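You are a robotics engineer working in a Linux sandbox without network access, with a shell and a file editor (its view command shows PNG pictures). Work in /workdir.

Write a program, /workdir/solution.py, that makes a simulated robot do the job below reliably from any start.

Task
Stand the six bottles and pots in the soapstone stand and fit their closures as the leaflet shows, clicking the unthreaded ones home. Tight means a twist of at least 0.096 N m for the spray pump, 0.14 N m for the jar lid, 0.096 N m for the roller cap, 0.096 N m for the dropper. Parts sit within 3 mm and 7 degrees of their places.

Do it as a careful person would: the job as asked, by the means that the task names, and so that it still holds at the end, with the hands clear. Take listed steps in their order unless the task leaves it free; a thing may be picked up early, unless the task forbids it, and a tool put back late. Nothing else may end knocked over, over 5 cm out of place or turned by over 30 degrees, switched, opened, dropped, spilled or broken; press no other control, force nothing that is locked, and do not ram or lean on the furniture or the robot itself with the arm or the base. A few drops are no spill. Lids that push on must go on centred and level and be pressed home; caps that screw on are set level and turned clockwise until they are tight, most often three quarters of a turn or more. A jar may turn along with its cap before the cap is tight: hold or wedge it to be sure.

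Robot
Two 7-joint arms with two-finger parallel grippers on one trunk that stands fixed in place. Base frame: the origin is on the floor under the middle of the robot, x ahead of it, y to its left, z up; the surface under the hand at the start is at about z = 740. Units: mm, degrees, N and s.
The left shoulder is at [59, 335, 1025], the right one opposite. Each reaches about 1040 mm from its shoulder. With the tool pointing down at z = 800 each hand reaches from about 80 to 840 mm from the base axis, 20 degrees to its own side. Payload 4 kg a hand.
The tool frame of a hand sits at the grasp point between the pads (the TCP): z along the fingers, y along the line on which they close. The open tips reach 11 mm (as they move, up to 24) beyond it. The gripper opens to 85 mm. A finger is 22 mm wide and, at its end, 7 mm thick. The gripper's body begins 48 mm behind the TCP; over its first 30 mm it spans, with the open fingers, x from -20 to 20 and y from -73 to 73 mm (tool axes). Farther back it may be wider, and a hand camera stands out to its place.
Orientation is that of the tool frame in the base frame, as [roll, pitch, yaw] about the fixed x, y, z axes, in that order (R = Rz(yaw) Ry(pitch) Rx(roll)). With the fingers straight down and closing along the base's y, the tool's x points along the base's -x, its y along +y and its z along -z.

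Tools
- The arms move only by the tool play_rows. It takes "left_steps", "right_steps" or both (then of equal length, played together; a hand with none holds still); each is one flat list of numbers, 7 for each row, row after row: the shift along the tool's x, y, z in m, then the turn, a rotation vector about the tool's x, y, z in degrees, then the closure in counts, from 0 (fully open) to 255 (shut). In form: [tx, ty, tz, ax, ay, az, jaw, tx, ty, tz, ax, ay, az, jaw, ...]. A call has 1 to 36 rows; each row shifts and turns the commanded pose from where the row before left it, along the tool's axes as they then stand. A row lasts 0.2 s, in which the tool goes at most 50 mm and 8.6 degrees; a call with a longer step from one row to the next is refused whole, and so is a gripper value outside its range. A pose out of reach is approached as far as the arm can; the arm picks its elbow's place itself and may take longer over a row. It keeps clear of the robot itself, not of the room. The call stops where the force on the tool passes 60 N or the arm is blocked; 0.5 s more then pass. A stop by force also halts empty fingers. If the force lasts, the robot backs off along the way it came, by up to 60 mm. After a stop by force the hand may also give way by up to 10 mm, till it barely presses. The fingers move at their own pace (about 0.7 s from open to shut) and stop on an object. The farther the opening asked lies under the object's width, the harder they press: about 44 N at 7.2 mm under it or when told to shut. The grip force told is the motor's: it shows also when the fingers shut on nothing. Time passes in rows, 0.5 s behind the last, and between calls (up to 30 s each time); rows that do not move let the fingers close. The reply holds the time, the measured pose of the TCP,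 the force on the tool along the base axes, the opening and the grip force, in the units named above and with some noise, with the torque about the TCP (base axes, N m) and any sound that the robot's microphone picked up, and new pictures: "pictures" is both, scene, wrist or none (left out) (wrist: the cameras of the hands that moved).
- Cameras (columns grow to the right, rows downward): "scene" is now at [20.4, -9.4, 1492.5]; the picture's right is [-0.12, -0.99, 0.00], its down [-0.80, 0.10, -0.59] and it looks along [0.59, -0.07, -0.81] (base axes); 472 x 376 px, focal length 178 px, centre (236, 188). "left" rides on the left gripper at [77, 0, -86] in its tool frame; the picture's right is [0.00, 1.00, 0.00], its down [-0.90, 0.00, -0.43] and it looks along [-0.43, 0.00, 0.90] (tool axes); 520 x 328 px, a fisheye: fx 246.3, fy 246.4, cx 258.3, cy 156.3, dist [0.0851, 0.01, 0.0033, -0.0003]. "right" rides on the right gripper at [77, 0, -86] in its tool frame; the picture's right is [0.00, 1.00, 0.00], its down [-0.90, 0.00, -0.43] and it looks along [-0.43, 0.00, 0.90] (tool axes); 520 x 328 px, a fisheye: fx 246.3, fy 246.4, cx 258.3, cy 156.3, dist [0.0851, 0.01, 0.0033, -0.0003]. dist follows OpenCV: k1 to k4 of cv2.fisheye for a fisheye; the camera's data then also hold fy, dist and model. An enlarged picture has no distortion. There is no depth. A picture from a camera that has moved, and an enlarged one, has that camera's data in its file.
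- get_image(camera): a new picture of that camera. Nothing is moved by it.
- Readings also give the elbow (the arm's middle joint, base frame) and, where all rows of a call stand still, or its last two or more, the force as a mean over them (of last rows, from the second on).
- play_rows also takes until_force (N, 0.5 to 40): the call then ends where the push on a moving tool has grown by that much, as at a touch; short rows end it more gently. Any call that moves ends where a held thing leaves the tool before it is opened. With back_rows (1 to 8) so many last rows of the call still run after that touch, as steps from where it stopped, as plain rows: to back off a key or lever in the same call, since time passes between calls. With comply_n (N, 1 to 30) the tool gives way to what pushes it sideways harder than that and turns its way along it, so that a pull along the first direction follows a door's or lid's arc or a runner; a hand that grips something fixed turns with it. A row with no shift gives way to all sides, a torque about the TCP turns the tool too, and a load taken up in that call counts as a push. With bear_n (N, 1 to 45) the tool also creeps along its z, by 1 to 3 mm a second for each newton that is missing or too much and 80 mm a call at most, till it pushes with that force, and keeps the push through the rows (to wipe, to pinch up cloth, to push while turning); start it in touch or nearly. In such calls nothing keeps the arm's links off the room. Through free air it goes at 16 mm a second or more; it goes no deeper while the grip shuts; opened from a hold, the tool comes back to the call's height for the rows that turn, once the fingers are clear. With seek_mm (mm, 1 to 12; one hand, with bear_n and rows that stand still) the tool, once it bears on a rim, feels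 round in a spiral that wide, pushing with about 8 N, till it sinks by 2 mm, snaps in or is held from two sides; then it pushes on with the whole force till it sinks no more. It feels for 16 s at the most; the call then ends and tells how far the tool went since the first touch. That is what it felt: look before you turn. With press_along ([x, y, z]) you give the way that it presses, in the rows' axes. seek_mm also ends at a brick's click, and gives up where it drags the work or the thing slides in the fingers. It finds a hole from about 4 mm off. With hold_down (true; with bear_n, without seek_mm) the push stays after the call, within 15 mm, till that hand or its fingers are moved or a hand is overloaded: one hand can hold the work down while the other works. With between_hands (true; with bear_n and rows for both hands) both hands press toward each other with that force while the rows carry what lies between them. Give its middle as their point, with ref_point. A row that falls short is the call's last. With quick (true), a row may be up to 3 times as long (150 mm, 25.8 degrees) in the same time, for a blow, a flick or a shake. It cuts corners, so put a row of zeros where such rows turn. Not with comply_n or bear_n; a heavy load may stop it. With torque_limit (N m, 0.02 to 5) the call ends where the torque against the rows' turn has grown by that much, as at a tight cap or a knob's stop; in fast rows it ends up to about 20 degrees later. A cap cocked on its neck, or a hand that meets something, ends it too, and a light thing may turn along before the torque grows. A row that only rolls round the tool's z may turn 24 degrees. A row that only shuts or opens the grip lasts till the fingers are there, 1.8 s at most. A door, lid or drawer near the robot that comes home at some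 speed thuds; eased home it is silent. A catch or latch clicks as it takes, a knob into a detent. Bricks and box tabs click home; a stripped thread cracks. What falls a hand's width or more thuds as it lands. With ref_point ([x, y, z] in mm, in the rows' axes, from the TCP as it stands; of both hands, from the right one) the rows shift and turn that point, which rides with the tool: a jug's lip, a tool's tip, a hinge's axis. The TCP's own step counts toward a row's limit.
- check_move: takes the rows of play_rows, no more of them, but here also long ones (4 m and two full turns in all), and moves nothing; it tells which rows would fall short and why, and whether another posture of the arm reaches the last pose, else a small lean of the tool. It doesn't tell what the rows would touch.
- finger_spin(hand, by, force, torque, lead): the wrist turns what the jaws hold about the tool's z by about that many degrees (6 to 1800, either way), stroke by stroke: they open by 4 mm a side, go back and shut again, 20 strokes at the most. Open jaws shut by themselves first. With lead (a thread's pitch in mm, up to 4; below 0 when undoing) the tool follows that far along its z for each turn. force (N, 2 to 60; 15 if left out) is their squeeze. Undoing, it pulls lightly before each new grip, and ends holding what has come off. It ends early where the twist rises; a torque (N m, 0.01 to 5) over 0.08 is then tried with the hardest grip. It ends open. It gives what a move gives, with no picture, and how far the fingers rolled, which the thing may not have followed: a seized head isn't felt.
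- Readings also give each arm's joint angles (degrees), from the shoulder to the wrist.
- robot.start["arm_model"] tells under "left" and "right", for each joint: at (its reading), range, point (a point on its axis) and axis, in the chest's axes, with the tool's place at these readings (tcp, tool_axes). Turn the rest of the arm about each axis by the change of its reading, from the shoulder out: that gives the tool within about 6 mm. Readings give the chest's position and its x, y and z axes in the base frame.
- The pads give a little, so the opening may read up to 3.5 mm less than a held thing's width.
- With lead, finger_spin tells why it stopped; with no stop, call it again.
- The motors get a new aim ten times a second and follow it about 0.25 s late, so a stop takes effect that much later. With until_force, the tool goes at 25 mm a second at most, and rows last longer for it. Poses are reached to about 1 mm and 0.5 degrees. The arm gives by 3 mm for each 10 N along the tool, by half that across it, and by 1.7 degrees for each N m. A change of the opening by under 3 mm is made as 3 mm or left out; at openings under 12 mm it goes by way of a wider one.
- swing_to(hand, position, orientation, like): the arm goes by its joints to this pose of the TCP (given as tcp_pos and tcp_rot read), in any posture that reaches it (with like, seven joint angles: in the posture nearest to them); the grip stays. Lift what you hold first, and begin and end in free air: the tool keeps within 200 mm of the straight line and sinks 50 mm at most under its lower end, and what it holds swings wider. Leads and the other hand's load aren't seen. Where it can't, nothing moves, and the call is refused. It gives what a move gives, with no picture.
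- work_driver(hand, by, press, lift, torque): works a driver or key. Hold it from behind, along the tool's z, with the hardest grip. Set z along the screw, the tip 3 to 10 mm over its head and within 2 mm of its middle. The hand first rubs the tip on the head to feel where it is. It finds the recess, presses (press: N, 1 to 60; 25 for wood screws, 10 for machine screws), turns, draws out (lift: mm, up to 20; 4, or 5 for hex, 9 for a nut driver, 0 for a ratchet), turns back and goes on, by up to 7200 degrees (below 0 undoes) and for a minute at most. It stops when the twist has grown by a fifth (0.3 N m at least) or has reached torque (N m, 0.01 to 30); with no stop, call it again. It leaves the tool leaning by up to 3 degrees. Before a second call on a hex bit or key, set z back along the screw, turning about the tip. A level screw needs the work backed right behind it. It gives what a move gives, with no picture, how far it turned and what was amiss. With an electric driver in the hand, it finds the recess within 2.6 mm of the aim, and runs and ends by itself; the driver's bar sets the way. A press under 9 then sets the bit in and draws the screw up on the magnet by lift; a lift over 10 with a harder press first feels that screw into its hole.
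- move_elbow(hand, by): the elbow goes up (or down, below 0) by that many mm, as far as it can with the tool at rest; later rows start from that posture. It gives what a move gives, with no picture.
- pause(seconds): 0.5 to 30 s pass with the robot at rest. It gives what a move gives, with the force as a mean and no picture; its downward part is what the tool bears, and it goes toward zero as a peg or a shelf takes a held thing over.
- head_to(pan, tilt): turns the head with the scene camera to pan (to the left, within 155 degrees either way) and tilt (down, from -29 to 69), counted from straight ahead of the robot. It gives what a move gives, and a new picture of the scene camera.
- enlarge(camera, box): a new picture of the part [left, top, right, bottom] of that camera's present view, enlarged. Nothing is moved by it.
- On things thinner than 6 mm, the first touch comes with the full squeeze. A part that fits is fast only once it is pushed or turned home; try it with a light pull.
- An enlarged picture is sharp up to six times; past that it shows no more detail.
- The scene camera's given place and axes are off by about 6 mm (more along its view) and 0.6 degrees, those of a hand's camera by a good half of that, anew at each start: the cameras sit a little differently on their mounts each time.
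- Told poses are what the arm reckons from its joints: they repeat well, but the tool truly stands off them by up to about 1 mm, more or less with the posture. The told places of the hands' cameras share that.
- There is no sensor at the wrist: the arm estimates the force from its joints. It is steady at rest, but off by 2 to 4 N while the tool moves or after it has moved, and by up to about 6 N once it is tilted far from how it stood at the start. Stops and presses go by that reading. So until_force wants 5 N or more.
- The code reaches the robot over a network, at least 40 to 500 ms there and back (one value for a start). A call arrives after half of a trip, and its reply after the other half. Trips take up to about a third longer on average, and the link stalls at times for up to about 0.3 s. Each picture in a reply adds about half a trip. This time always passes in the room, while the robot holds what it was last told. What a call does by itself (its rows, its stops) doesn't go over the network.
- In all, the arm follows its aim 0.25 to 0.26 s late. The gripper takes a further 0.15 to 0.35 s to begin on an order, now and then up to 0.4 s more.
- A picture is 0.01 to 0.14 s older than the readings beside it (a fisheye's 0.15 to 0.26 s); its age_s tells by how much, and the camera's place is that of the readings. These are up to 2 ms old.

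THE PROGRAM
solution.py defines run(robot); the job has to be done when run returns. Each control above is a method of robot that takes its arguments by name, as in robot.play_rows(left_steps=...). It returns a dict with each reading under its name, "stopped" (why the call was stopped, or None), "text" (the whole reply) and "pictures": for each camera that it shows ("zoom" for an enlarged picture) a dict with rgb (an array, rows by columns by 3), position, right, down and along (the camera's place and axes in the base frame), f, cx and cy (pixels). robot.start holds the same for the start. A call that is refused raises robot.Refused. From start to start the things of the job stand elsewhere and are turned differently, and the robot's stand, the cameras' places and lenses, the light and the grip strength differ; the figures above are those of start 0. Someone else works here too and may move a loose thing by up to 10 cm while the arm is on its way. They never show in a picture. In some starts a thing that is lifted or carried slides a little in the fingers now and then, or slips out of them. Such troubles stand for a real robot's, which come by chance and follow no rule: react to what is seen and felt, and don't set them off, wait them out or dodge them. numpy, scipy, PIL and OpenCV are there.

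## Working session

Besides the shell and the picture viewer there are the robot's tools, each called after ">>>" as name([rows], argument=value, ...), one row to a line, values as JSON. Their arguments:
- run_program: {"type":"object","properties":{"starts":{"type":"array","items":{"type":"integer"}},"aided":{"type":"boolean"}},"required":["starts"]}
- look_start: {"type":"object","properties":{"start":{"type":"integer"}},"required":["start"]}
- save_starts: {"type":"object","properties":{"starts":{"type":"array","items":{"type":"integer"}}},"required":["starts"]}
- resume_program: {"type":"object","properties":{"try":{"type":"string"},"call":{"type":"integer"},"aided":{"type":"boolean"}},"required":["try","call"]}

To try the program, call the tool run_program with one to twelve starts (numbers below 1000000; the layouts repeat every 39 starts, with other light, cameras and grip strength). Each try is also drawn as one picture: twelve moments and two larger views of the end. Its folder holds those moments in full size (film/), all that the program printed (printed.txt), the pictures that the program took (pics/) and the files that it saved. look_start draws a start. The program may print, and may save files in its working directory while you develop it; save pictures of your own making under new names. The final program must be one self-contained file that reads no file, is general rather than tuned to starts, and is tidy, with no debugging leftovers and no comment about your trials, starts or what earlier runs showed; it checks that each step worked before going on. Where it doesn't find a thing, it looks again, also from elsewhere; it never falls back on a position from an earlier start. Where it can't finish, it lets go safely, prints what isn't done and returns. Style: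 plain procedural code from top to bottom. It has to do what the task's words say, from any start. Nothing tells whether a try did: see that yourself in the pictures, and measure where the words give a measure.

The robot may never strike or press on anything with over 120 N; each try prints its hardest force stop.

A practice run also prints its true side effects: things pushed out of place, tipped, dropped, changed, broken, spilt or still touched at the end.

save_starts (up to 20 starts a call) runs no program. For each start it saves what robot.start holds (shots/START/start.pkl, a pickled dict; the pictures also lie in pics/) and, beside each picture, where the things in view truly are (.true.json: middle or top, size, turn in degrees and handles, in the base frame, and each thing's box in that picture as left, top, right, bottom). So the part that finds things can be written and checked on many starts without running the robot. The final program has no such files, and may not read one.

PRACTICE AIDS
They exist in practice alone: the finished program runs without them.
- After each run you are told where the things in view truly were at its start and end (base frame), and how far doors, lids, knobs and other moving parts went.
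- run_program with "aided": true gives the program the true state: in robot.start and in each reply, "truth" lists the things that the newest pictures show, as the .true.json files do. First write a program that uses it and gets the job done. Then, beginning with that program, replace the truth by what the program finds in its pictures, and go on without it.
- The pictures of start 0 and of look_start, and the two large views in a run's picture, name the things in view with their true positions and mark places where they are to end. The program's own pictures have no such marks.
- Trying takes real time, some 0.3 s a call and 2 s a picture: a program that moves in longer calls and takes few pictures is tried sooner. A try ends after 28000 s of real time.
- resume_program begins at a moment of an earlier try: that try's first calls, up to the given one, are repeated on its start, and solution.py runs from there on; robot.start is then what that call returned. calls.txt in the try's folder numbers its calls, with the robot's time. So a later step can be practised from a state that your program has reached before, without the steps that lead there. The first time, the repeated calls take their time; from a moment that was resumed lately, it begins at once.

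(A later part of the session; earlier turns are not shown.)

>>> run_program(starts=[1017,1018,1019,1020,1021,1022,1023,1024,1025,1026,1027,1028])

```text
start 1017: the program ran to its end; ended at 2494 s after 1339 calls; force stops 0; side effects: none; picture: runs/034_start1017/film.png
truly, at the start (base frame, mm): soapstone stand middle [659.0, -111.0, 751.0], turned 75.0 degrees; rose water bottle middle [677.0, 214.0, 793.0], turned 9.0 degrees; roller bottle middle [476.0, 232.0, 786.0], turned -163.0 degrees; almond oil bottle middle [590.0, -613.0, 756.0], turned -99.0 degrees; cream jar middle [592.0, 335.0, 765.0], turned -116.0 degrees; kohl pot middle [599.0, -336.0, 770.0], turned -147.0 degrees; powder shaker middle [517.0, -472.0, 781.0], turned -138.0 degrees; inner disc middle [730.0, 130.0, 757.0], turned -170.0 degrees; spray pump middle [558.0, 251.0, 762.0], turned -69.0 degrees; spray nozzle middle [743.0, 229.0, 757.0], turned -85.0 degrees; spray cap middle [676.0, 85.0, 763.0], turned 1.0 degrees; jar lid middle [613.0, 100.0, 762.0], turned -90.0 degrees; roller ball insert middle [547.0, 177.0, 758.0], turned 63.0 degrees; roller cap middle [547.0, 101.0, 762.0], turned 21.0 degrees; dropper middle [665.0, -510.0, 763.0], turned 162.0 degrees; sifter middle [451.0, -513.0, 751.0], turned -11.0 degrees
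truly, at the end (base frame, mm): soapstone stand middle [659.0, -111.0, 751.0], turned 75.0 degrees; rose water bottle middle [603.0, -181.0, 793.0], turned 75.0 degrees; roller bottle middle [623.0, -101.0, 786.0], turned 76.0 degrees; almond oil bottle middle [645.0, -23.0, 784.0], turned 74.0 degrees; cream jar middle [668.0, -198.0, 767.0], turned 166.0 degrees; kohl pot middle [690.0, -119.0, 770.0], turned 74.0 degrees; powder shaker middle [711.0, -39.0, 781.0], turned 75.0 degrees; inner disc middle [668.0, -198.0, 787.0], turned -125.0 degrees; spray pump middle [603.0, -181.0, 808.0], turned 106.0 degrees; spray nozzle middle [603.0, -181.0, 855.0], turned -40.0 degrees; spray cap middle [603.0, -181.0, 853.0], turned 31.0 degrees; jar lid middle [668.0, -198.0, 787.0], turned 107.0 degrees; roller ball insert middle [623.0, -101.0, 826.0], turned -170.0 degrees; roller cap middle [623.0, -101.0, 826.0], turned 29.0 degrees; dropper middle [645.0, -23.0, 804.0], turned -160.0 degrees; sifter middle [711.0, -39.0, 813.0], turned 157.0 degrees
All parts are in place.

start 1018: the program ran to its end; ended at 3026 s after 1674 calls; force stops 0; side effects: none; picture: runs/034_start1018/film.png
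truly, at the start (base frame, mm): soapstone stand middle [580.0, -100.0, 751.0], turned -89.0 degrees; rose water bottle middle [816.0, 201.0, 758.0], turned 84.0 degrees; roller bottle middle [432.0, 318.0, 776.0], turned -19.0 degrees; almond oil bottle middle [599.0, -604.0, 756.0], turned -100.0 degrees; cream jar middle [603.0, 194.0, 767.0], turned 138.0 degrees; kohl pot middle [761.0, -408.0, 770.0], turned -91.0 degrees; powder shaker middle [438.0, -417.0, 771.0], turned 32.0 degrees; inner disc middle [685.0, 202.0, 757.0], turned -10.0 degrees; spray pump middle [765.0, 268.0, 762.0], turned -57.0 degrees; spray nozzle middle [591.0, 361.0, 747.0], turned -64.0 degrees; spray cap middle [707.0, -8.0, 753.0], turned 39.0 degrees; jar lid middle [650.0, 104.0, 762.0], turned -176.0 degrees; roller ball insert middle [435.0, 263.0, 748.0], turned -64.0 degrees; roller cap middle [420.0, 193.0, 752.0], turned 176.0 degrees; dropper middle [683.0, -468.0, 763.0], turned -63.0 degrees; sifter middle [539.0, -417.0, 757.0], turned -94.0 degrees
truly, at the end (base frame, mm): soapstone stand middle [525.0, -109.0, 751.0], turned -88.0 degrees; rose water bottle middle [559.0, -25.0, 793.0], turned -87.0 degrees; roller bottle middle [562.0, -107.0, 786.0], turned -90.0 degrees; almond oil bottle middle [565.0, -189.0, 784.0], turned -87.0 degrees; cream jar middle [491.0, -28.0, 767.0], turned 94.0 degrees; kohl pot middle [495.0, -110.0, 770.0], turned -88.0 degrees; powder shaker middle [497.0, -192.0, 781.0], turned -88.0 degrees; inner disc middle [491.0, -28.0, 787.0], turned -81.0 degrees; spray pump middle [559.0, -25.0, 808.0], turned 78.0 degrees; spray nozzle middle [559.0, -25.0, 855.0], turned -152.0 degrees; spray cap middle [559.0, -25.0, 853.0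], turned 73.0 degrees; jar lid middle [491.0, -28.0, 787.0], turned 159.0 degrees; roller ball insert middle [562.0, -107.0, 826.0], turned 146.0 degrees; roller cap middle [562.0, -107.0, 826.0], turned 17.0 degrees; dropper middle [565.0, -189.0, 804.0], turned -75.0 degrees; shaker cap middle [497.0, -192.0, 814.0], turned 173.0 degrees
Setback: the almond oil bottle does not sit right.
Setback: the left hand did not get there: stopped in row 2 (left hand): the held thing left the tool; the commanded pose is now the measured one.
Setback: the left hand did not get there: stopped in row 3 (left hand): the held thing left the tool; the commanded pose is now the measured one.
All parts are in place.

start 1019: the program ran to its end; ended at 3051 s after 1678 calls; force stops 0; side effects: none; picture: runs/034_start1019/film.png
truly, at the start (base frame, mm): soapstone stand middle [579.0, -121.0, 751.0], turned 17.0 degrees; rose water bottle middle [597.0, 158.0, 793.0], turned 140.0 degrees; roller bottle middle [475.0, 285.0, 786.0], turned -180.0 degrees; almond oil bottle middle [688.0, -445.0, 784.0], turned -137.0 degrees; cream jar middle [567.0, 305.0, 767.0], turned 126.0 degrees; kohl pot middle [721.0, -357.0, 770.0], turned 75.0 degrees; powder shaker middle [421.0, -436.0, 771.0], turned -150.0 degrees; inner disc middle [658.0, 335.0, 754.0], turned -91.0 degrees; spray pump middle [689.0, 234.0, 762.0], turned 175.0 degrees; spray nozzle middle [631.0, 236.0, 757.0], turned -177.0 degrees; spray cap middle [678.0, 33.0, 753.0], turned -142.0 degrees; jar lid middle [590.0, 71.0, 762.0], turned 150.0 degrees; roller ball insert middle [431.0, 87.0, 748.0], turned -106.0 degrees; roller cap middle [411.0, 129.0, 752.0], turned 157.0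 degrees; dropper middle [693.0, -524.0, 763.0], turned 55.0 degrees; sifter middle [498.0, -530.0, 757.0], turned 33.0 degrees
truly, at the end (base frame, mm): soapstone stand middle [579.0, -121.0, 751.0], turned 17.0 degrees; rose water bottle middle [490.0, -110.0, 793.0], turned 17.0 degrees; roller bottle middle [568.0, -86.0, 786.0], turned 18.0 degrees; almond oil bottle middle [646.0, -63.0, 784.0], turned 17.0 degrees; cream jar middle [510.0, -175.0, 767.0], turned 110.0 degrees; kohl pot middle [588.0, -151.0, 770.0], turned 17.0 degrees; powder shaker middle [667.0, -126.0, 781.0], turned 17.0 degrees; inner disc middle [510.0, -175.0, 787.0], turned -163.0 degrees; spray pump middle [490.0, -110.0, 808.0], turned 70.0 degrees; spray nozzle middle [490.0, -110.0, 855.0], turned 109.0 degrees; spray cap middle [490.0, -110.0, 853.0], turned -140.0 degrees; jar lid middle [510.0, -175.0, 787.0], turned 64.0 degrees; roller ball insert middle [568.0, -86.0, 826.0], turned 17.0 degrees; roller cap middle [568.0, -86.0, 826.0], turned 55.0 degrees; dropper middle [646.0, -63.0, 804.0], turned -45.0 degrees; shaker cap middle [667.0, -126.0, 814.0], turned -107.0 degrees
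Setback: the right hand did not get there: stopped in row 3 (right hand): the held thing left the tool; the commanded pose is now the measured one.
Setback: the right hand did not get there: stopped (right hand): the held thing left the tool; the commanded pose is now the measured one.
All parts are in place.

start 1020: the program ran to its end; ended at 2425 s after 1388 calls; force stops 0; side effects: none; picture: runs/034_start1020/film.png
truly, at the start (base frame, mm): soapstone stand middle [651.0, -124.0, 751.0], turned 177.0 degrees; rose water bottle middle [864.0, 270.0, 758.0], turned 92.0 degrees; roller bottle middle [492.0, 386.0, 776.0], turned -64.0 degrees; almond oil bottle middle [738.0, -497.0, 784.0], turned -155.0 degrees; cream jar middle [695.0, 388.0, 764.0], turned 153.0 degrees; kohl pot middle [644.0, -316.0, 770.0], turned -11.0 degrees; powder shaker middle [615.0, -554.0, 766.0], turned -166.0 degrees; inner disc middle [612.0, 336.0, 757.0], turned -153.0 degrees; spray pump middle [611.0, 269.0, 762.0], turned -82.0 degrees; spray nozzle middle [788.0, 219.0, 757.0], turned -73.0 degrees; spray cap middle [701.0, 136.0, 763.0], turned 135.0 degrees; jar lid middle [773.0, 49.0, 752.0], turned 176.0 degrees; roller ball insert middle [485.0, 240.0, 748.0], turned -141.0 degrees; roller cap middle [559.0, 211.0, 762.0], turned 95.0 degrees; dropper middle [683.0, -504.0, 761.0], turned -103.0 degrees; sifter middle [505.0, -444.0, 752.0], turned 118.0 degrees
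truly, at the end (base frame, mm): soapstone stand middle [651.0, -124.0, 751.0], turned 177.0 degrees; rose water bottle middle [732.0, -166.0, 793.0], turned 178.0 degrees; roller bottle middle [649.0, -161.0, 786.0], turned 176.0 degrees; almond oil bottle middle [567.0, -157.0, 784.0], turned 179.0 degrees; kohl pot middle [653.0, -93.0, 770.0], turned 176.0 degrees; powder shaker middle [571.0, -89.0, 781.0], turned 178.0 degrees; inner disc middle [734.0, -98.0, 787.0], turned -155.0 degrees; spray pump middle [732.0, -165.0, 808.0], turned 118.0 degrees; spray nozzle middle [732.0, -165.0, 855.0], turned 164.0 degrees; spray cap middle [732.0, -165.0, 853.0], turned 117.0 degrees; jar lid middle [734.0, -97.0, 787.0], turned 54.0 degrees; roller ball insert middle [649.0, -161.0, 826.0], turned 155.0 degrees; roller cap middle [649.0, -161.0, 826.0], turned 10.0 degrees; dropper middle [567.0, -157.0, 804.0], turned -115.0 degrees; sifter middle [571.0, -89.0, 813.0], turned -168.0 degrees; shaker cap middle [571.0, -89.0, 814.0], turned 56.0 degrees
All parts are in place.

start 1021: the program ran to its end; ended at 2528 s after 1409 calls; force stops 0; side effects: none; picture: runs/034_start1021/film.png
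truly, at the start (base frame, mm): soapstone stand middle [577.0, -106.0, 751.0], turned -88.0 degrees; rose water bottle middle [827.0, 275.0, 758.0], turned 11.0 degrees; roller bottle middle [420.0, 175.0, 776.0], turned -1.0 degrees; almond oil bottle middle [593.0, -455.0, 784.0], turned 76.0 degrees; cream jar middle [600.0, 311.0, 767.0], turned 31.0 degrees; kohl pot middle [651.0, -354.0, 770.0], turned 75.0 degrees; powder shaker middle [480.0, -541.0, 781.0], turned -12.0 degrees; inner disc middle [570.0, 236.0, 757.0], turned 136.0 degrees; spray pump middle [701.0, 287.0, 762.0], turned -15.0 degrees; spray nozzle middle [740.0, 181.0, 757.0], turned -55.0 degrees; spray cap middle [693.0, -189.0, 753.0], turned 136.0 degrees; jar lid middle [587.0, 86.0, 762.0], turned 163.0 degrees; roller ball insert middle [510.0, 141.0, 758.0], turned -121.0 degrees; roller cap middle [468.0, 116.0, 762.0], turned -15.0 degrees; dropper middle [570.0, -504.0, 763.0], turned 87.0 degrees; sifter middle [421.0, -441.0, 747.0], turned 146.0 degrees
truly, at the end (base frame, mm): soapstone stand middle [577.0, -106.0, 751.0], turned -88.0 degrees; rose water bottle middle [611.0, -23.0, 793.0], turned -87.0 degrees; roller bottle middle [614.0, -104.0, 786.0], turned -87.0 degrees; almond oil bottle middle [617.0, -187.0, 784.0], turned -87.0 degrees; cream jar middle [543.0, -26.0, 767.0], turned 4.0 degrees; kohl pot middle [546.0, -107.0, 770.0], turned -87.0 degrees; powder shaker middle [549.0, -189.0, 781.0], turned -87.0 degrees; inner disc middle [543.0, -26.0, 787.0], turned 150.0 degrees; spray pump middle [611.0, -23.0, 808.0], turned 62.0 degrees; spray nozzle middle [611.0, -23.0, 855.0], turned -80.0 degrees; spray cap middle [611.0, -23.0, 853.0], turned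 153.0 degrees; jar lid middle [543.0, -26.0, 787.0], turned 2.0 degrees; roller ball insert middle [614.0, -104.0, 826.0], turned -59.0 degrees; roller cap middle [614.0, -104.0, 826.0], turned 111.0 degrees; dropper middle [617.0, -187.0, 804.0], turned -96.0 degrees; sifter middle [549.0, -189.0, 813.0], turned 179.0 degrees
Setback: the rose water bottle is not where it was.
All parts are in place.

start 1022: the program ran to its end; ended at 2655 s after 1276 calls; force stops 0; side effects: none; picture: runs/034_start1022/film.png
truly, at the start (base frame, mm): soapstone stand middle [522.0, -135.0, 751.0], turned 18.0 degrees; rose water bottle middle [737.0, 286.0, 793.0], turned -108.0 degrees; roller bottle middle [540.0, 258.0, 786.0], turned -162.0 degrees; almond oil bottle middle [564.0, -530.0, 784.0], turned -89.0 degrees; cream jar middle [611.0, 325.0, 767.0], turned 77.0 degrees; kohl pot middle [602.0, -348.0, 770.0], turned 127.0 degrees; powder shaker middle [483.0, -585.0, 775.0], turned 80.0 degrees; inner disc middle [707.0, 117.0, 757.0], turned 67.0 degrees; spray pump middle [757.0, 204.0, 762.0], turned -62.0 degrees; spray nozzle middle [665.0, 214.0, 757.0], turned 58.0 degrees; spray cap middle [696.0, -152.0, 753.0], turned -71.0 degrees; jar lid middle [728.0, -34.0, 752.0], turned 21.0 degrees; roller ball insert middle [423.0, 215.0, 748.0], turned -37.0 degrees; roller cap middle [515.0, 323.0, 762.0], turned 178.0 degrees; dropper middle [586.0, -459.0, 763.0], turned 132.0 degrees; sifter middle [545.0, -288.0, 757.0], turned 71.0 degrees
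truly, at the end (base frame, mm): soapstone stand middle [522.0, -135.0, 751.0], turned 18.0 degrees; rose water bottle middle [433.0, -125.0, 793.0], turned 18.0 degrees; roller bottle middle [511.0, -99.0, 786.0], turned 19.0 degrees; almond oil bottle middle [588.0, -74.0, 784.0], turned 18.0 degrees; cream jar middle [454.0, -190.0, 767.0], turned -69.0 degrees; kohl pot middle [532.0, -164.0, 770.0], turned 19.0 degrees; powder shaker middle [610.0, -138.0, 781.0], turned 18.0 degrees; inner disc middle [454.0, -190.0, 787.0], turned 11.0 degrees; spray pump middle [433.0, -125.0, 808.0], turned 77.0 degrees; spray nozzle middle [433.0, -125.0, 855.0], turned -29.0 degrees; spray cap middle [433.0, -125.0, 853.0], turned -8.0 degrees; jar lid middle [454.0, -190.0, 787.0], turned -35.0 degrees; roller ball insert middle [511.0, -99.0, 826.0], turned 58.0 degrees; roller cap middle [511.0, -99.0, 826.0], turned 92.0 degrees; dropper middle [588.0, -74.0, 804.0], turned -82.0 degrees; sifter middle [610.0, -138.0, 813.0], turned 74.0 degrees
All parts are in place.

start 1023: the program ran to its end; ended at 2521 s after 1389 calls; force stops 0; side effects: none; picture: runs/034_start1023/film.png
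truly, at the start (base frame, mm): soapstone stand middle [557.0, -79.0, 751.0], turned -24.0 degrees; rose water bottle middle [732.0, 347.0, 793.0], turned 35.0 degrees; roller bottle middle [565.0, 156.0, 786.0], turned -111.0 degrees; almond oil bottle middle [698.0, -426.0, 784.0], turned 8.0 degrees; cream jar middle [663.0, 328.0, 767.0], turned -90.0 degrees; kohl pot middle [661.0, -293.0, 770.0], turned -177.0 degrees; powder shaker middle [542.0, -489.0, 781.0], turned 121.0 degrees; inner disc middle [670.0, 207.0, 757.0], turned -54.0 degrees; spray pump middle [607.0, 290.0, 762.0], turned 53.0 degrees; spray nozzle middle [617.0, 221.0, 757.0], turned 157.0 degrees; spray cap middle [769.0, 70.0, 753.0], turned 173.0 degrees; jar lid middle [761.0, 23.0, 752.0], turned -36.0 degrees; roller ball insert middle [495.0, 206.0, 748.0], turned -58.0 degrees; roller cap middle [494.0, 339.0, 752.0], turned 70.0 degrees; dropper middle [770.0, -502.0, 762.0], turned -90.0 degrees; sifter middle [485.0, -386.0, 747.0], turned 97.0 degrees
truly, at the end (base frame, mm): soapstone stand middle [557.0, -79.0, 751.0], turned -24.0 degrees; rose water bottle middle [498.0, -12.0, 793.0], turned -23.0 degrees; roller bottle middle [572.0, -45.0, 786.0], turned -25.0 degrees; almond oil bottle middle [647.0, -78.0, 784.0], turned -24.0 degrees; cream jar middle [470.0, -74.0, 767.0], turned 68.0 degrees; kohl pot middle [545.0, -108.0, 770.0], turned -24.0 degrees; powder shaker middle [619.0, -140.0, 781.0], turned -24.0 degrees; inner disc middle [469.0, -74.0, 787.0], turned -90.0 degrees; spray pump middle [498.0, -12.0, 808.0], turned 82.0 degrees; spray nozzle middle [498.0, -12.0, 855.0], turned 119.0 degrees; spray cap middle [498.0, -12.0, 853.0], turned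 58.0 degrees; jar lid middle [470.0, -74.0, 787.0], turned 152.0 degrees; roller ball insert middle [572.0, -45.0, 826.0], turned -41.0 degrees; roller cap middle [572.0, -45.0, 826.0], turned -163.0 degrees; dropper middle [647.0, -78.0, 804.0], turned -138.0 degrees; sifter middle [619.0, -140.0, 813.0], turned 50.0 degrees
Setback: the left hand did not get there: stopped (left hand): the held thing left the tool; the commanded pose is now the measured one.
All parts are in place.

start 1024: the program ran to its end; ended at 2708 s after 1637 calls; force stops 0; side effects: none; picture: runs/034_start1024/film.png
truly, at the start (base frame, mm): soapstone stand middle [643.0, -64.0, 751.0], turned 20.0 degrees; rose water bottle middle [714.0, 352.0, 793.0], turned 86.0 degrees; roller bottle middle [463.0, 215.0, 753.0], turned 90.0 degrees; almond oil bottle middle [781.0, -462.0, 784.0], turned -147.0 degrees; cream jar middle [647.0, 338.0, 767.0], turned 16.0 degrees; kohl pot middle [706.0, -359.0, 770.0], turned -66.0 degrees; powder shaker middle [527.0, -417.0, 781.0], turned 99.0 degrees; inner disc middle [631.0, 263.0, 757.0], turned -123.0 degrees; spray pump middle [814.0, 311.0, 762.0], turned 3.0 degrees; spray nozzle middle [601.0, 209.0, 757.0], turned 165.0 degrees; spray cap middle [631.0, 94.0, 753.0], turned -2.0 degrees; jar lid middle [783.0, 124.0, 762.0], turned -80.0 degrees; roller ball insert middle [557.0, 195.0, 758.0], turned 42.0 degrees; roller cap middle [557.0, 352.0, 762.0], turned 161.0 degrees; dropper middle [713.0, -430.0, 763.0], turned -176.0 degrees; sifter middle [506.0, -494.0, 753.0], turned -105.0 degrees
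truly, at the end (base frame, mm): soapstone stand middle [643.0, -64.0, 751.0], turned 20.0 degrees; rose water bottle middle [553.0, -57.0, 793.0], turned 20.0 degrees; roller bottle middle [631.0, -29.0, 786.0], turned 21.0 degrees; almond oil bottle middle [708.0, -1.0, 784.0], turned 22.0 degrees; cream jar middle [577.0, -121.0, 767.0], turned 22.0 degrees; kohl pot middle [654.0, -93.0, 770.0], turned 20.0 degrees; powder shaker middle [731.0, -64.0, 781.0], turned 20.0 degrees; inner disc middle [577.0, -121.0, 787.0], turned -101.0 degrees; spray pump middle [553.0, -57.0, 808.0], turned 111.0 degrees; spray nozzle middle [553.0, -57.0, 855.0], turned 171.0 degrees; spray cap middle [553.0, -57.0, 853.0], turned -69.0 degrees; jar lid middle [577.0, -121.0, 787.0], turned 137.0 degrees; roller ball insert middle [631.0, -29.0, 826.0], turned 150.0 degrees; roller cap middle [631.0, -29.0, 826.0], turned -81.0 degrees; dropper middle [708.0, -1.0, 804.0], turned -134.0 degrees; sifter middle [731.0, -64.0, 813.0], turned -19.0 degrees
Setback: the right hand can't reach [709.  -3. 826.].
Setback: the kohl pot is not where it was.
All parts are in place.

start 1025: the program ran to its end; ended at 2819 s after 1453 calls; force stops 0; side effects: none; picture: runs/034_start1025/film.png
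truly, at the start (base frame, mm): soapstone stand middle [518.0, -144.0, 751.0], turned -159.0 degrees; rose water bottle middle [711.0, 314.0, 793.0], turned 79.0 degrees; roller bottle middle [446.0, 270.0, 776.0], turned 120.0 degrees; almond oil bottle middle [728.0, -594.0, 756.0], turned 86.0 degrees; cream jar middle [558.0, 113.0, 767.0], turned 27.0 degrees; kohl pot middle [733.0, -372.0, 770.0], turned -5.0 degrees; powder shaker middle [411.0, -418.0, 761.0], turned 0.0 degrees; inner disc middle [581.0, 279.0, 757.0], turned 139.0 degrees; spray pump middle [685.0, 258.0, 762.0], turned -1.0 degrees; spray nozzle middle [772.0, 141.0, 747.0], turned -71.0 degrees; spray cap middle [629.0, 86.0, 763.0], turned 124.0 degrees; jar lid middle [715.0, -68.0, 752.0], turned -100.0 degrees; roller ball insert middle [435.0, 89.0, 748.0], turned 156.0 degrees; roller cap middle [425.0, 157.0, 752.0], turned 161.0 degrees; dropper middle [674.0, -501.0, 762.0], turned 0.0 degrees; sifter middle [432.0, -526.0, 747.0], turned 78.0 degrees
truly, at the end (base frame, mm): soapstone stand middle [518.0, -144.0, 751.0], turned -159.0 degrees; rose water bottle middle [609.0, -150.0, 793.0], turned -159.0 degrees; roller bottle middle [532.0, -178.0, 786.0], turned -159.0 degrees; almond oil bottle middle [455.0, -207.0, 784.0], turned -158.0 degrees; cream jar middle [584.0, -86.0, 767.0], turned 23.0 degrees; kohl pot middle [508.0, -115.0, 770.0], turned -160.0 degrees; powder shaker middle [431.0, -144.0, 781.0], turned -160.0 degrees; inner disc middle [584.0, -86.0, 787.0], turned 161.0 degrees; spray pump middle [609.0, -150.0, 808.0], turned 80.0 degrees; spray cap middle [609.0, -150.0, 853.0], turned 100.0 degrees; jar lid middle [584.0, -86.0, 787.0], turned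 -168.0 degrees; roller ball insert middle [532.0, -178.0, 826.0], turned -60.0 degrees; roller cap middle [532.0, -178.0, 826.0], turned -156.0 degrees; dropper middle [455.0, -207.0, 804.0], turned -17.0 degrees; sifter middle [431.0, -144.0, 813.0], turned 158.0 degrees; shaker cap middle [431.0, -144.0, 814.0], turned -135.0 degrees
All parts are in place.

start 1026: the program ran to its end; ended at 2536 s after 1318 calls; force stops 0; side effects: none; picture: runs/034_start1026/film.png
truly, at the start (base frame, mm): soapstone stand middle [576.0, -136.0, 751.0], turned 178.0 degrees; rose water bottle middle [685.0, 238.0, 793.0], turned 178.0 degrees; roller bottle middle [434.0, 158.0, 776.0], turned -54.0 degrees; almond oil bottle middle [603.0, -530.0, 784.0], turned 88.0 degrees; cream jar middle [573.0, 232.0, 767.0], turned -172.0 degrees; kohl pot middle [693.0, -353.0, 770.0], turned 81.0 degrees; powder shaker middle [504.0, -507.0, 781.0], turned -64.0 degrees; inner disc middle [697.0, 332.0, 754.0], turned -54.0 degrees; spray pump middle [763.0, 333.0, 752.0], turned -86.0 degrees; spray nozzle middle [775.0, 167.0, 747.0], turned -98.0 degrees; spray cap middle [753.0, -41.0, 753.0], turned 90.0 degrees; jar lid middle [600.0, 70.0, 762.0], turned 42.0 degrees; roller ball insert middle [418.0, 223.0, 748.0], turned -33.0 degrees; roller cap middle [523.0, 142.0, 762.0], turned 5.0 degrees; dropper middle [806.0, -426.0, 753.0], turned -161.0 degrees; sifter middle [419.0, -507.0, 747.0], turned 142.0 degrees
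truly, at the end (base frame, mm): soapstone stand middle [576.0, -136.0, 751.0], turned 178.0 degrees; rose water bottle middle [657.0, -177.0, 793.0], turned 178.0 degrees; roller bottle middle [574.0, -174.0, 786.0], turned 179.0 degrees; almond oil bottle middle [492.0, -169.0, 784.0], turned 179.0 degrees; cream jar middle [659.0, -109.0, 767.0], turned 180.0 degrees; kohl pot middle [577.0, -106.0, 770.0], turned 178.0 degrees; powder shaker middle [496.0, -101.0, 781.0], turned 178.0 degrees; inner disc middle [660.0, -109.0, 787.0], turned -45.0 degrees; spray pump middle [657.0, -177.0, 808.0], turned -92.0 degrees; spray nozzle middle [657.0, -177.0, 855.0], turned -160.0 degrees; spray cap middle [657.0, -177.0, 853.0], turned -16.0 degrees; jar lid middle [659.0, -109.0, 787.0], turned -92.0 degrees; roller ball insert middle [574.0, -173.0, 826.0], turned 84.0 degrees; roller cap middle [574.0, -173.0, 826.0], turned -64.0 degrees; dropper middle [492.0, -169.0, 804.0], turned 52.0 degrees; shaker cap middle [496.0, -101.0, 814.0], turned 31.0 degrees
All parts are in place.

start 1027: the program ran to its end; ended at 3028 s after 1405 calls; force stops 0; side effects: none; picture: runs/034_start1027/film.png
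truly, at the start (base frame, mm): soapstone stand middle [531.0, -105.0, 751.0], turned 105.0 degrees; rose water bottle middle [696.0, 186.0, 793.0], turned -139.0 degrees; roller bottle middle [432.0, 256.0, 776.0], turned 93.0 degrees; almond oil bottle middle [818.0, -493.0, 756.0], turned -2.0 degrees; cream jar middle [647.0, 335.0, 765.0], turned -154.0 degrees; kohl pot middle [596.0, -404.0, 770.0], turned 0.0 degrees; powder shaker middle [507.0, -440.0, 781.0], turned -4.0 degrees; inner disc middle [608.0, 206.0, 757.0], turned -156.0 degrees; spray pump middle [766.0, 310.0, 752.0], turned 139.0 degrees; spray nozzle middle [748.0, 187.0, 757.0], turned 17.0 degrees; spray cap middle [748.0, 21.0, 753.0], turned 157.0 degrees; jar lid middle [594.0, 108.0, 762.0], turned 66.0 degrees; roller ball insert middle [537.0, 226.0, 758.0], turned -59.0 degrees; roller cap middle [503.0, 315.0, 762.0], turned 38.0 degrees; dropper middle [634.0, -460.0, 762.0], turned -147.0 degrees; sifter middle [431.0, -498.0, 747.0], turned 62.0 degrees
truly, at the end (base frame, mm): soapstone stand middle [531.0, -105.0, 751.0], turned 105.0 degrees; rose water bottle middle [517.0, -195.0, 793.0], turned 105.0 degrees; roller bottle middle [495.0, -115.0, 786.0], turned 103.0 degrees; almond oil bottle middle [474.0, -36.0, 784.0], turned 104.0 degrees; cream jar middle [582.0, -177.0, 767.0], turned 106.0 degrees; kohl pot middle [561.0, -98.0, 770.0], turned 105.0 degrees; powder shaker middle [539.0, -18.0, 781.0], turned 105.0 degrees; inner disc middle [582.0, -177.0, 787.0], turned 145.0 degrees; spray pump middle [517.0, -195.0, 808.0], turned 134.0 degrees; spray cap middle [517.0, -195.0, 853.0], turned 171.0 degrees; jar lid middle [582.0, -177.0, 787.0], turned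 -83.0 degrees; roller ball insert middle [495.0, -115.0, 826.0], turned 64.0 degrees; roller cap middle [495.0, -115.0, 826.0], turned 176.0 degrees; dropper middle [474.0, -36.0, 804.0], turned 178.0 degrees; sifter middle [539.0, -18.0, 813.0], turned -164.0 degrees; shaker cap middle [539.0, -18.0, 814.0], turned -113.0 degrees
All parts are in place.

start 1028: the program ran to its end; ended at 2171 s after 1220 calls; force stops 0; side effects: none; picture: runs/034_start1028/film.png
truly, at the start (base frame, mm): soapstone stand middle [593.0, -129.0, 751.0], turned -91.0 degrees; rose water bottle middle [729.0, 262.0, 793.0], turned -46.0 degrees; roller bottle middle [490.0, 318.0, 786.0], turned -35.0 degrees; almond oil bottle middle [555.0, -476.0, 784.0], turned 179.0 degrees; cream jar middle [586.0, 294.0, 767.0], turned -125.0 degrees; kohl pot middle [616.0, -343.0, 770.0], turned -45.0 degrees; powder shaker middle [436.0, -413.0, 771.0], turned -91.0 degrees; inner disc middle [605.0, 192.0, 757.0], turned -117.0 degrees; spray pump middle [717.0, 205.0, 800.0], turned -90.0 degrees; spray nozzle middle [679.0, 166.0, 757.0], turned -54.0 degrees; spray cap middle [698.0, 26.0, 753.0], turned -2.0 degrees; jar lid middle [736.0, -136.0, 752.0], turned 175.0 degrees; roller ball insert middle [440.0, 226.0, 748.0], turned -35.0 degrees; roller cap middle [441.0, 99.0, 752.0], turned 103.0 degrees; dropper middle [695.0, -539.0, 763.0], turned 163.0 degrees; sifter middle [491.0, -417.0, 757.0], turned 5.0 degrees
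truly, at the end (base frame, mm): soapstone stand middle [594.0, -129.0, 751.0], turned -91.0 degrees; rose water bottle middle [632.0, -48.0, 793.0], turned -89.0 degrees; roller bottle middle [630.0, -131.0, 786.0], turned -90.0 degrees; almond oil bottle middle [629.0, -213.0, 784.0], turned -90.0 degrees; cream jar middle [564.0, -47.0, 767.0], turned -179.0 degrees; kohl pot middle [563.0, -130.0, 770.0], turned -91.0 degrees; powder shaker middle [562.0, -211.0, 781.0], turned -91.0 degrees; inner disc middle [564.0, -48.0, 787.0], turned -132.0 degrees; spray pump middle [632.0, -48.0, 808.0], turned -106.0 degrees; spray nozzle middle [632.0, -48.0, 855.0], turned -85.0 degrees; spray cap middle [632.0, -48.0, 853.0], turned 174.0 degrees; jar lid middle [564.0, -47.0, 787.0], turned 101.0 degrees; roller ball insert middle [630.0, -131.0, 826.0], turned 155.0 degrees; roller cap middle [630.0, -131.0, 826.0], turned -63.0 degrees; dropper middle [629.0, -213.0, 804.0], turned -84.0 degrees; sifter middle [562.0, -211.0, 813.0], turned 34.0 degrees
All parts are in place.
```

```bash
cd /workdir && cmp solution.py final_a.py && ls runs/034_start1018 && head -5 runs/034_start1018/calls.txt | cut -c1-220 && for s in 1018 1019 1023 1024; do echo == $s; grep -n -i -E "left the tool|thud|crack|blocked" runs/034_start$s/calls.txt | cut -c1-220 | head; done; ls runs/034_start1018/film; ls runs/034_start1018/pics | grep -c png
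```

```text
calls.txt
film
film.png
pics
printed.txt
solution.py
1 6.1 s swing_to
2 15.0 s swing_to
3 16.2 s head_to
4 16.4 s enlarge
5 16.7 s enlarge
== 1018
== 1019
== 1023
== 1024
00_0s.png
01_50s.png
02_143s.png
03_257s.png
04_404s.png
05_772s.png
06_953s.png
07_1307s.png
08_1624s.png
09_2001s.png
10_2744s.png
11_3026s.png
387
```

View /workdir/runs/034_start1018/film.png

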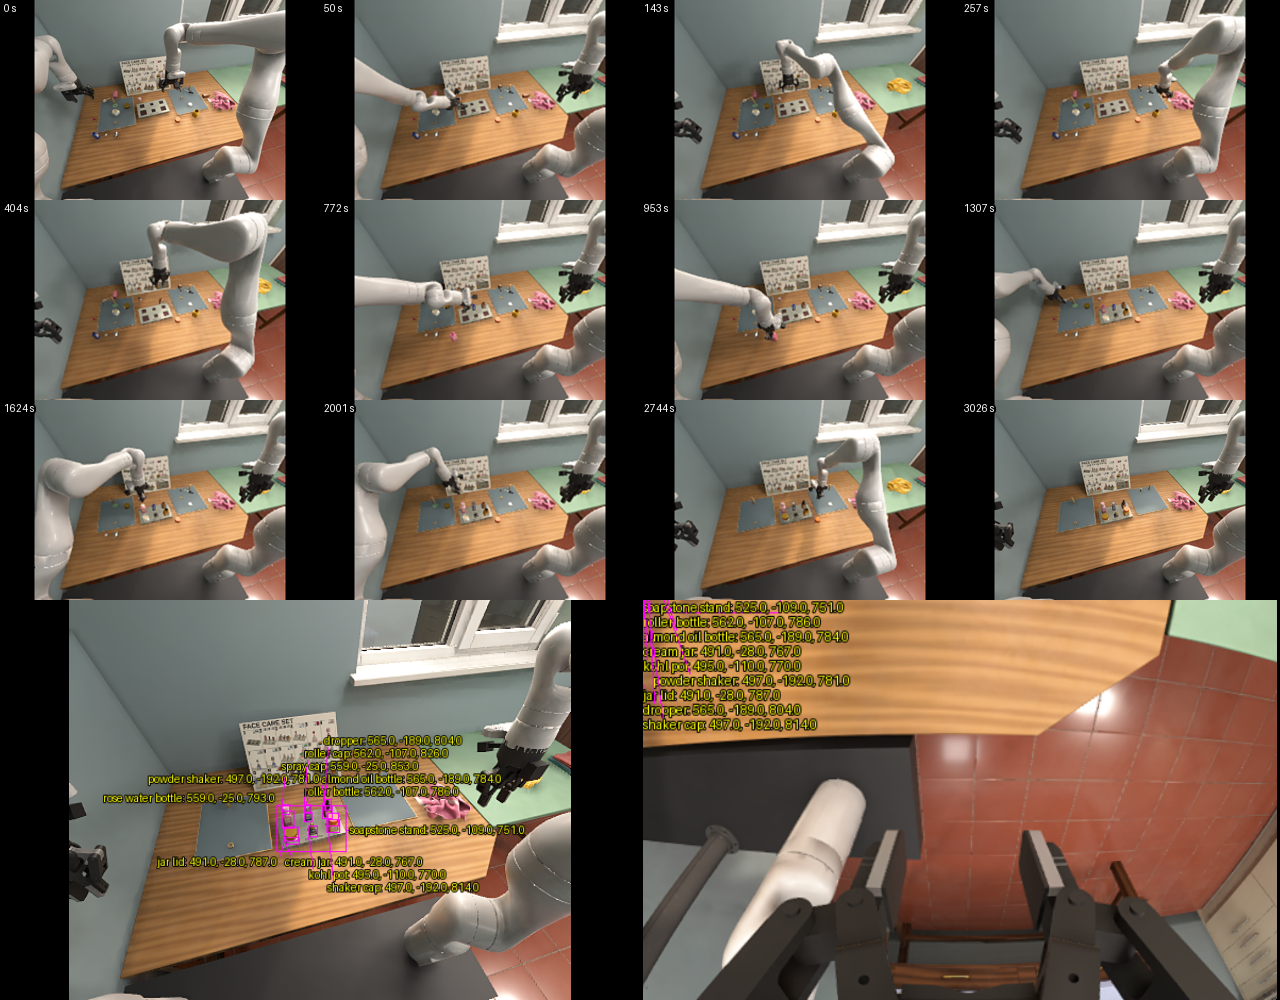

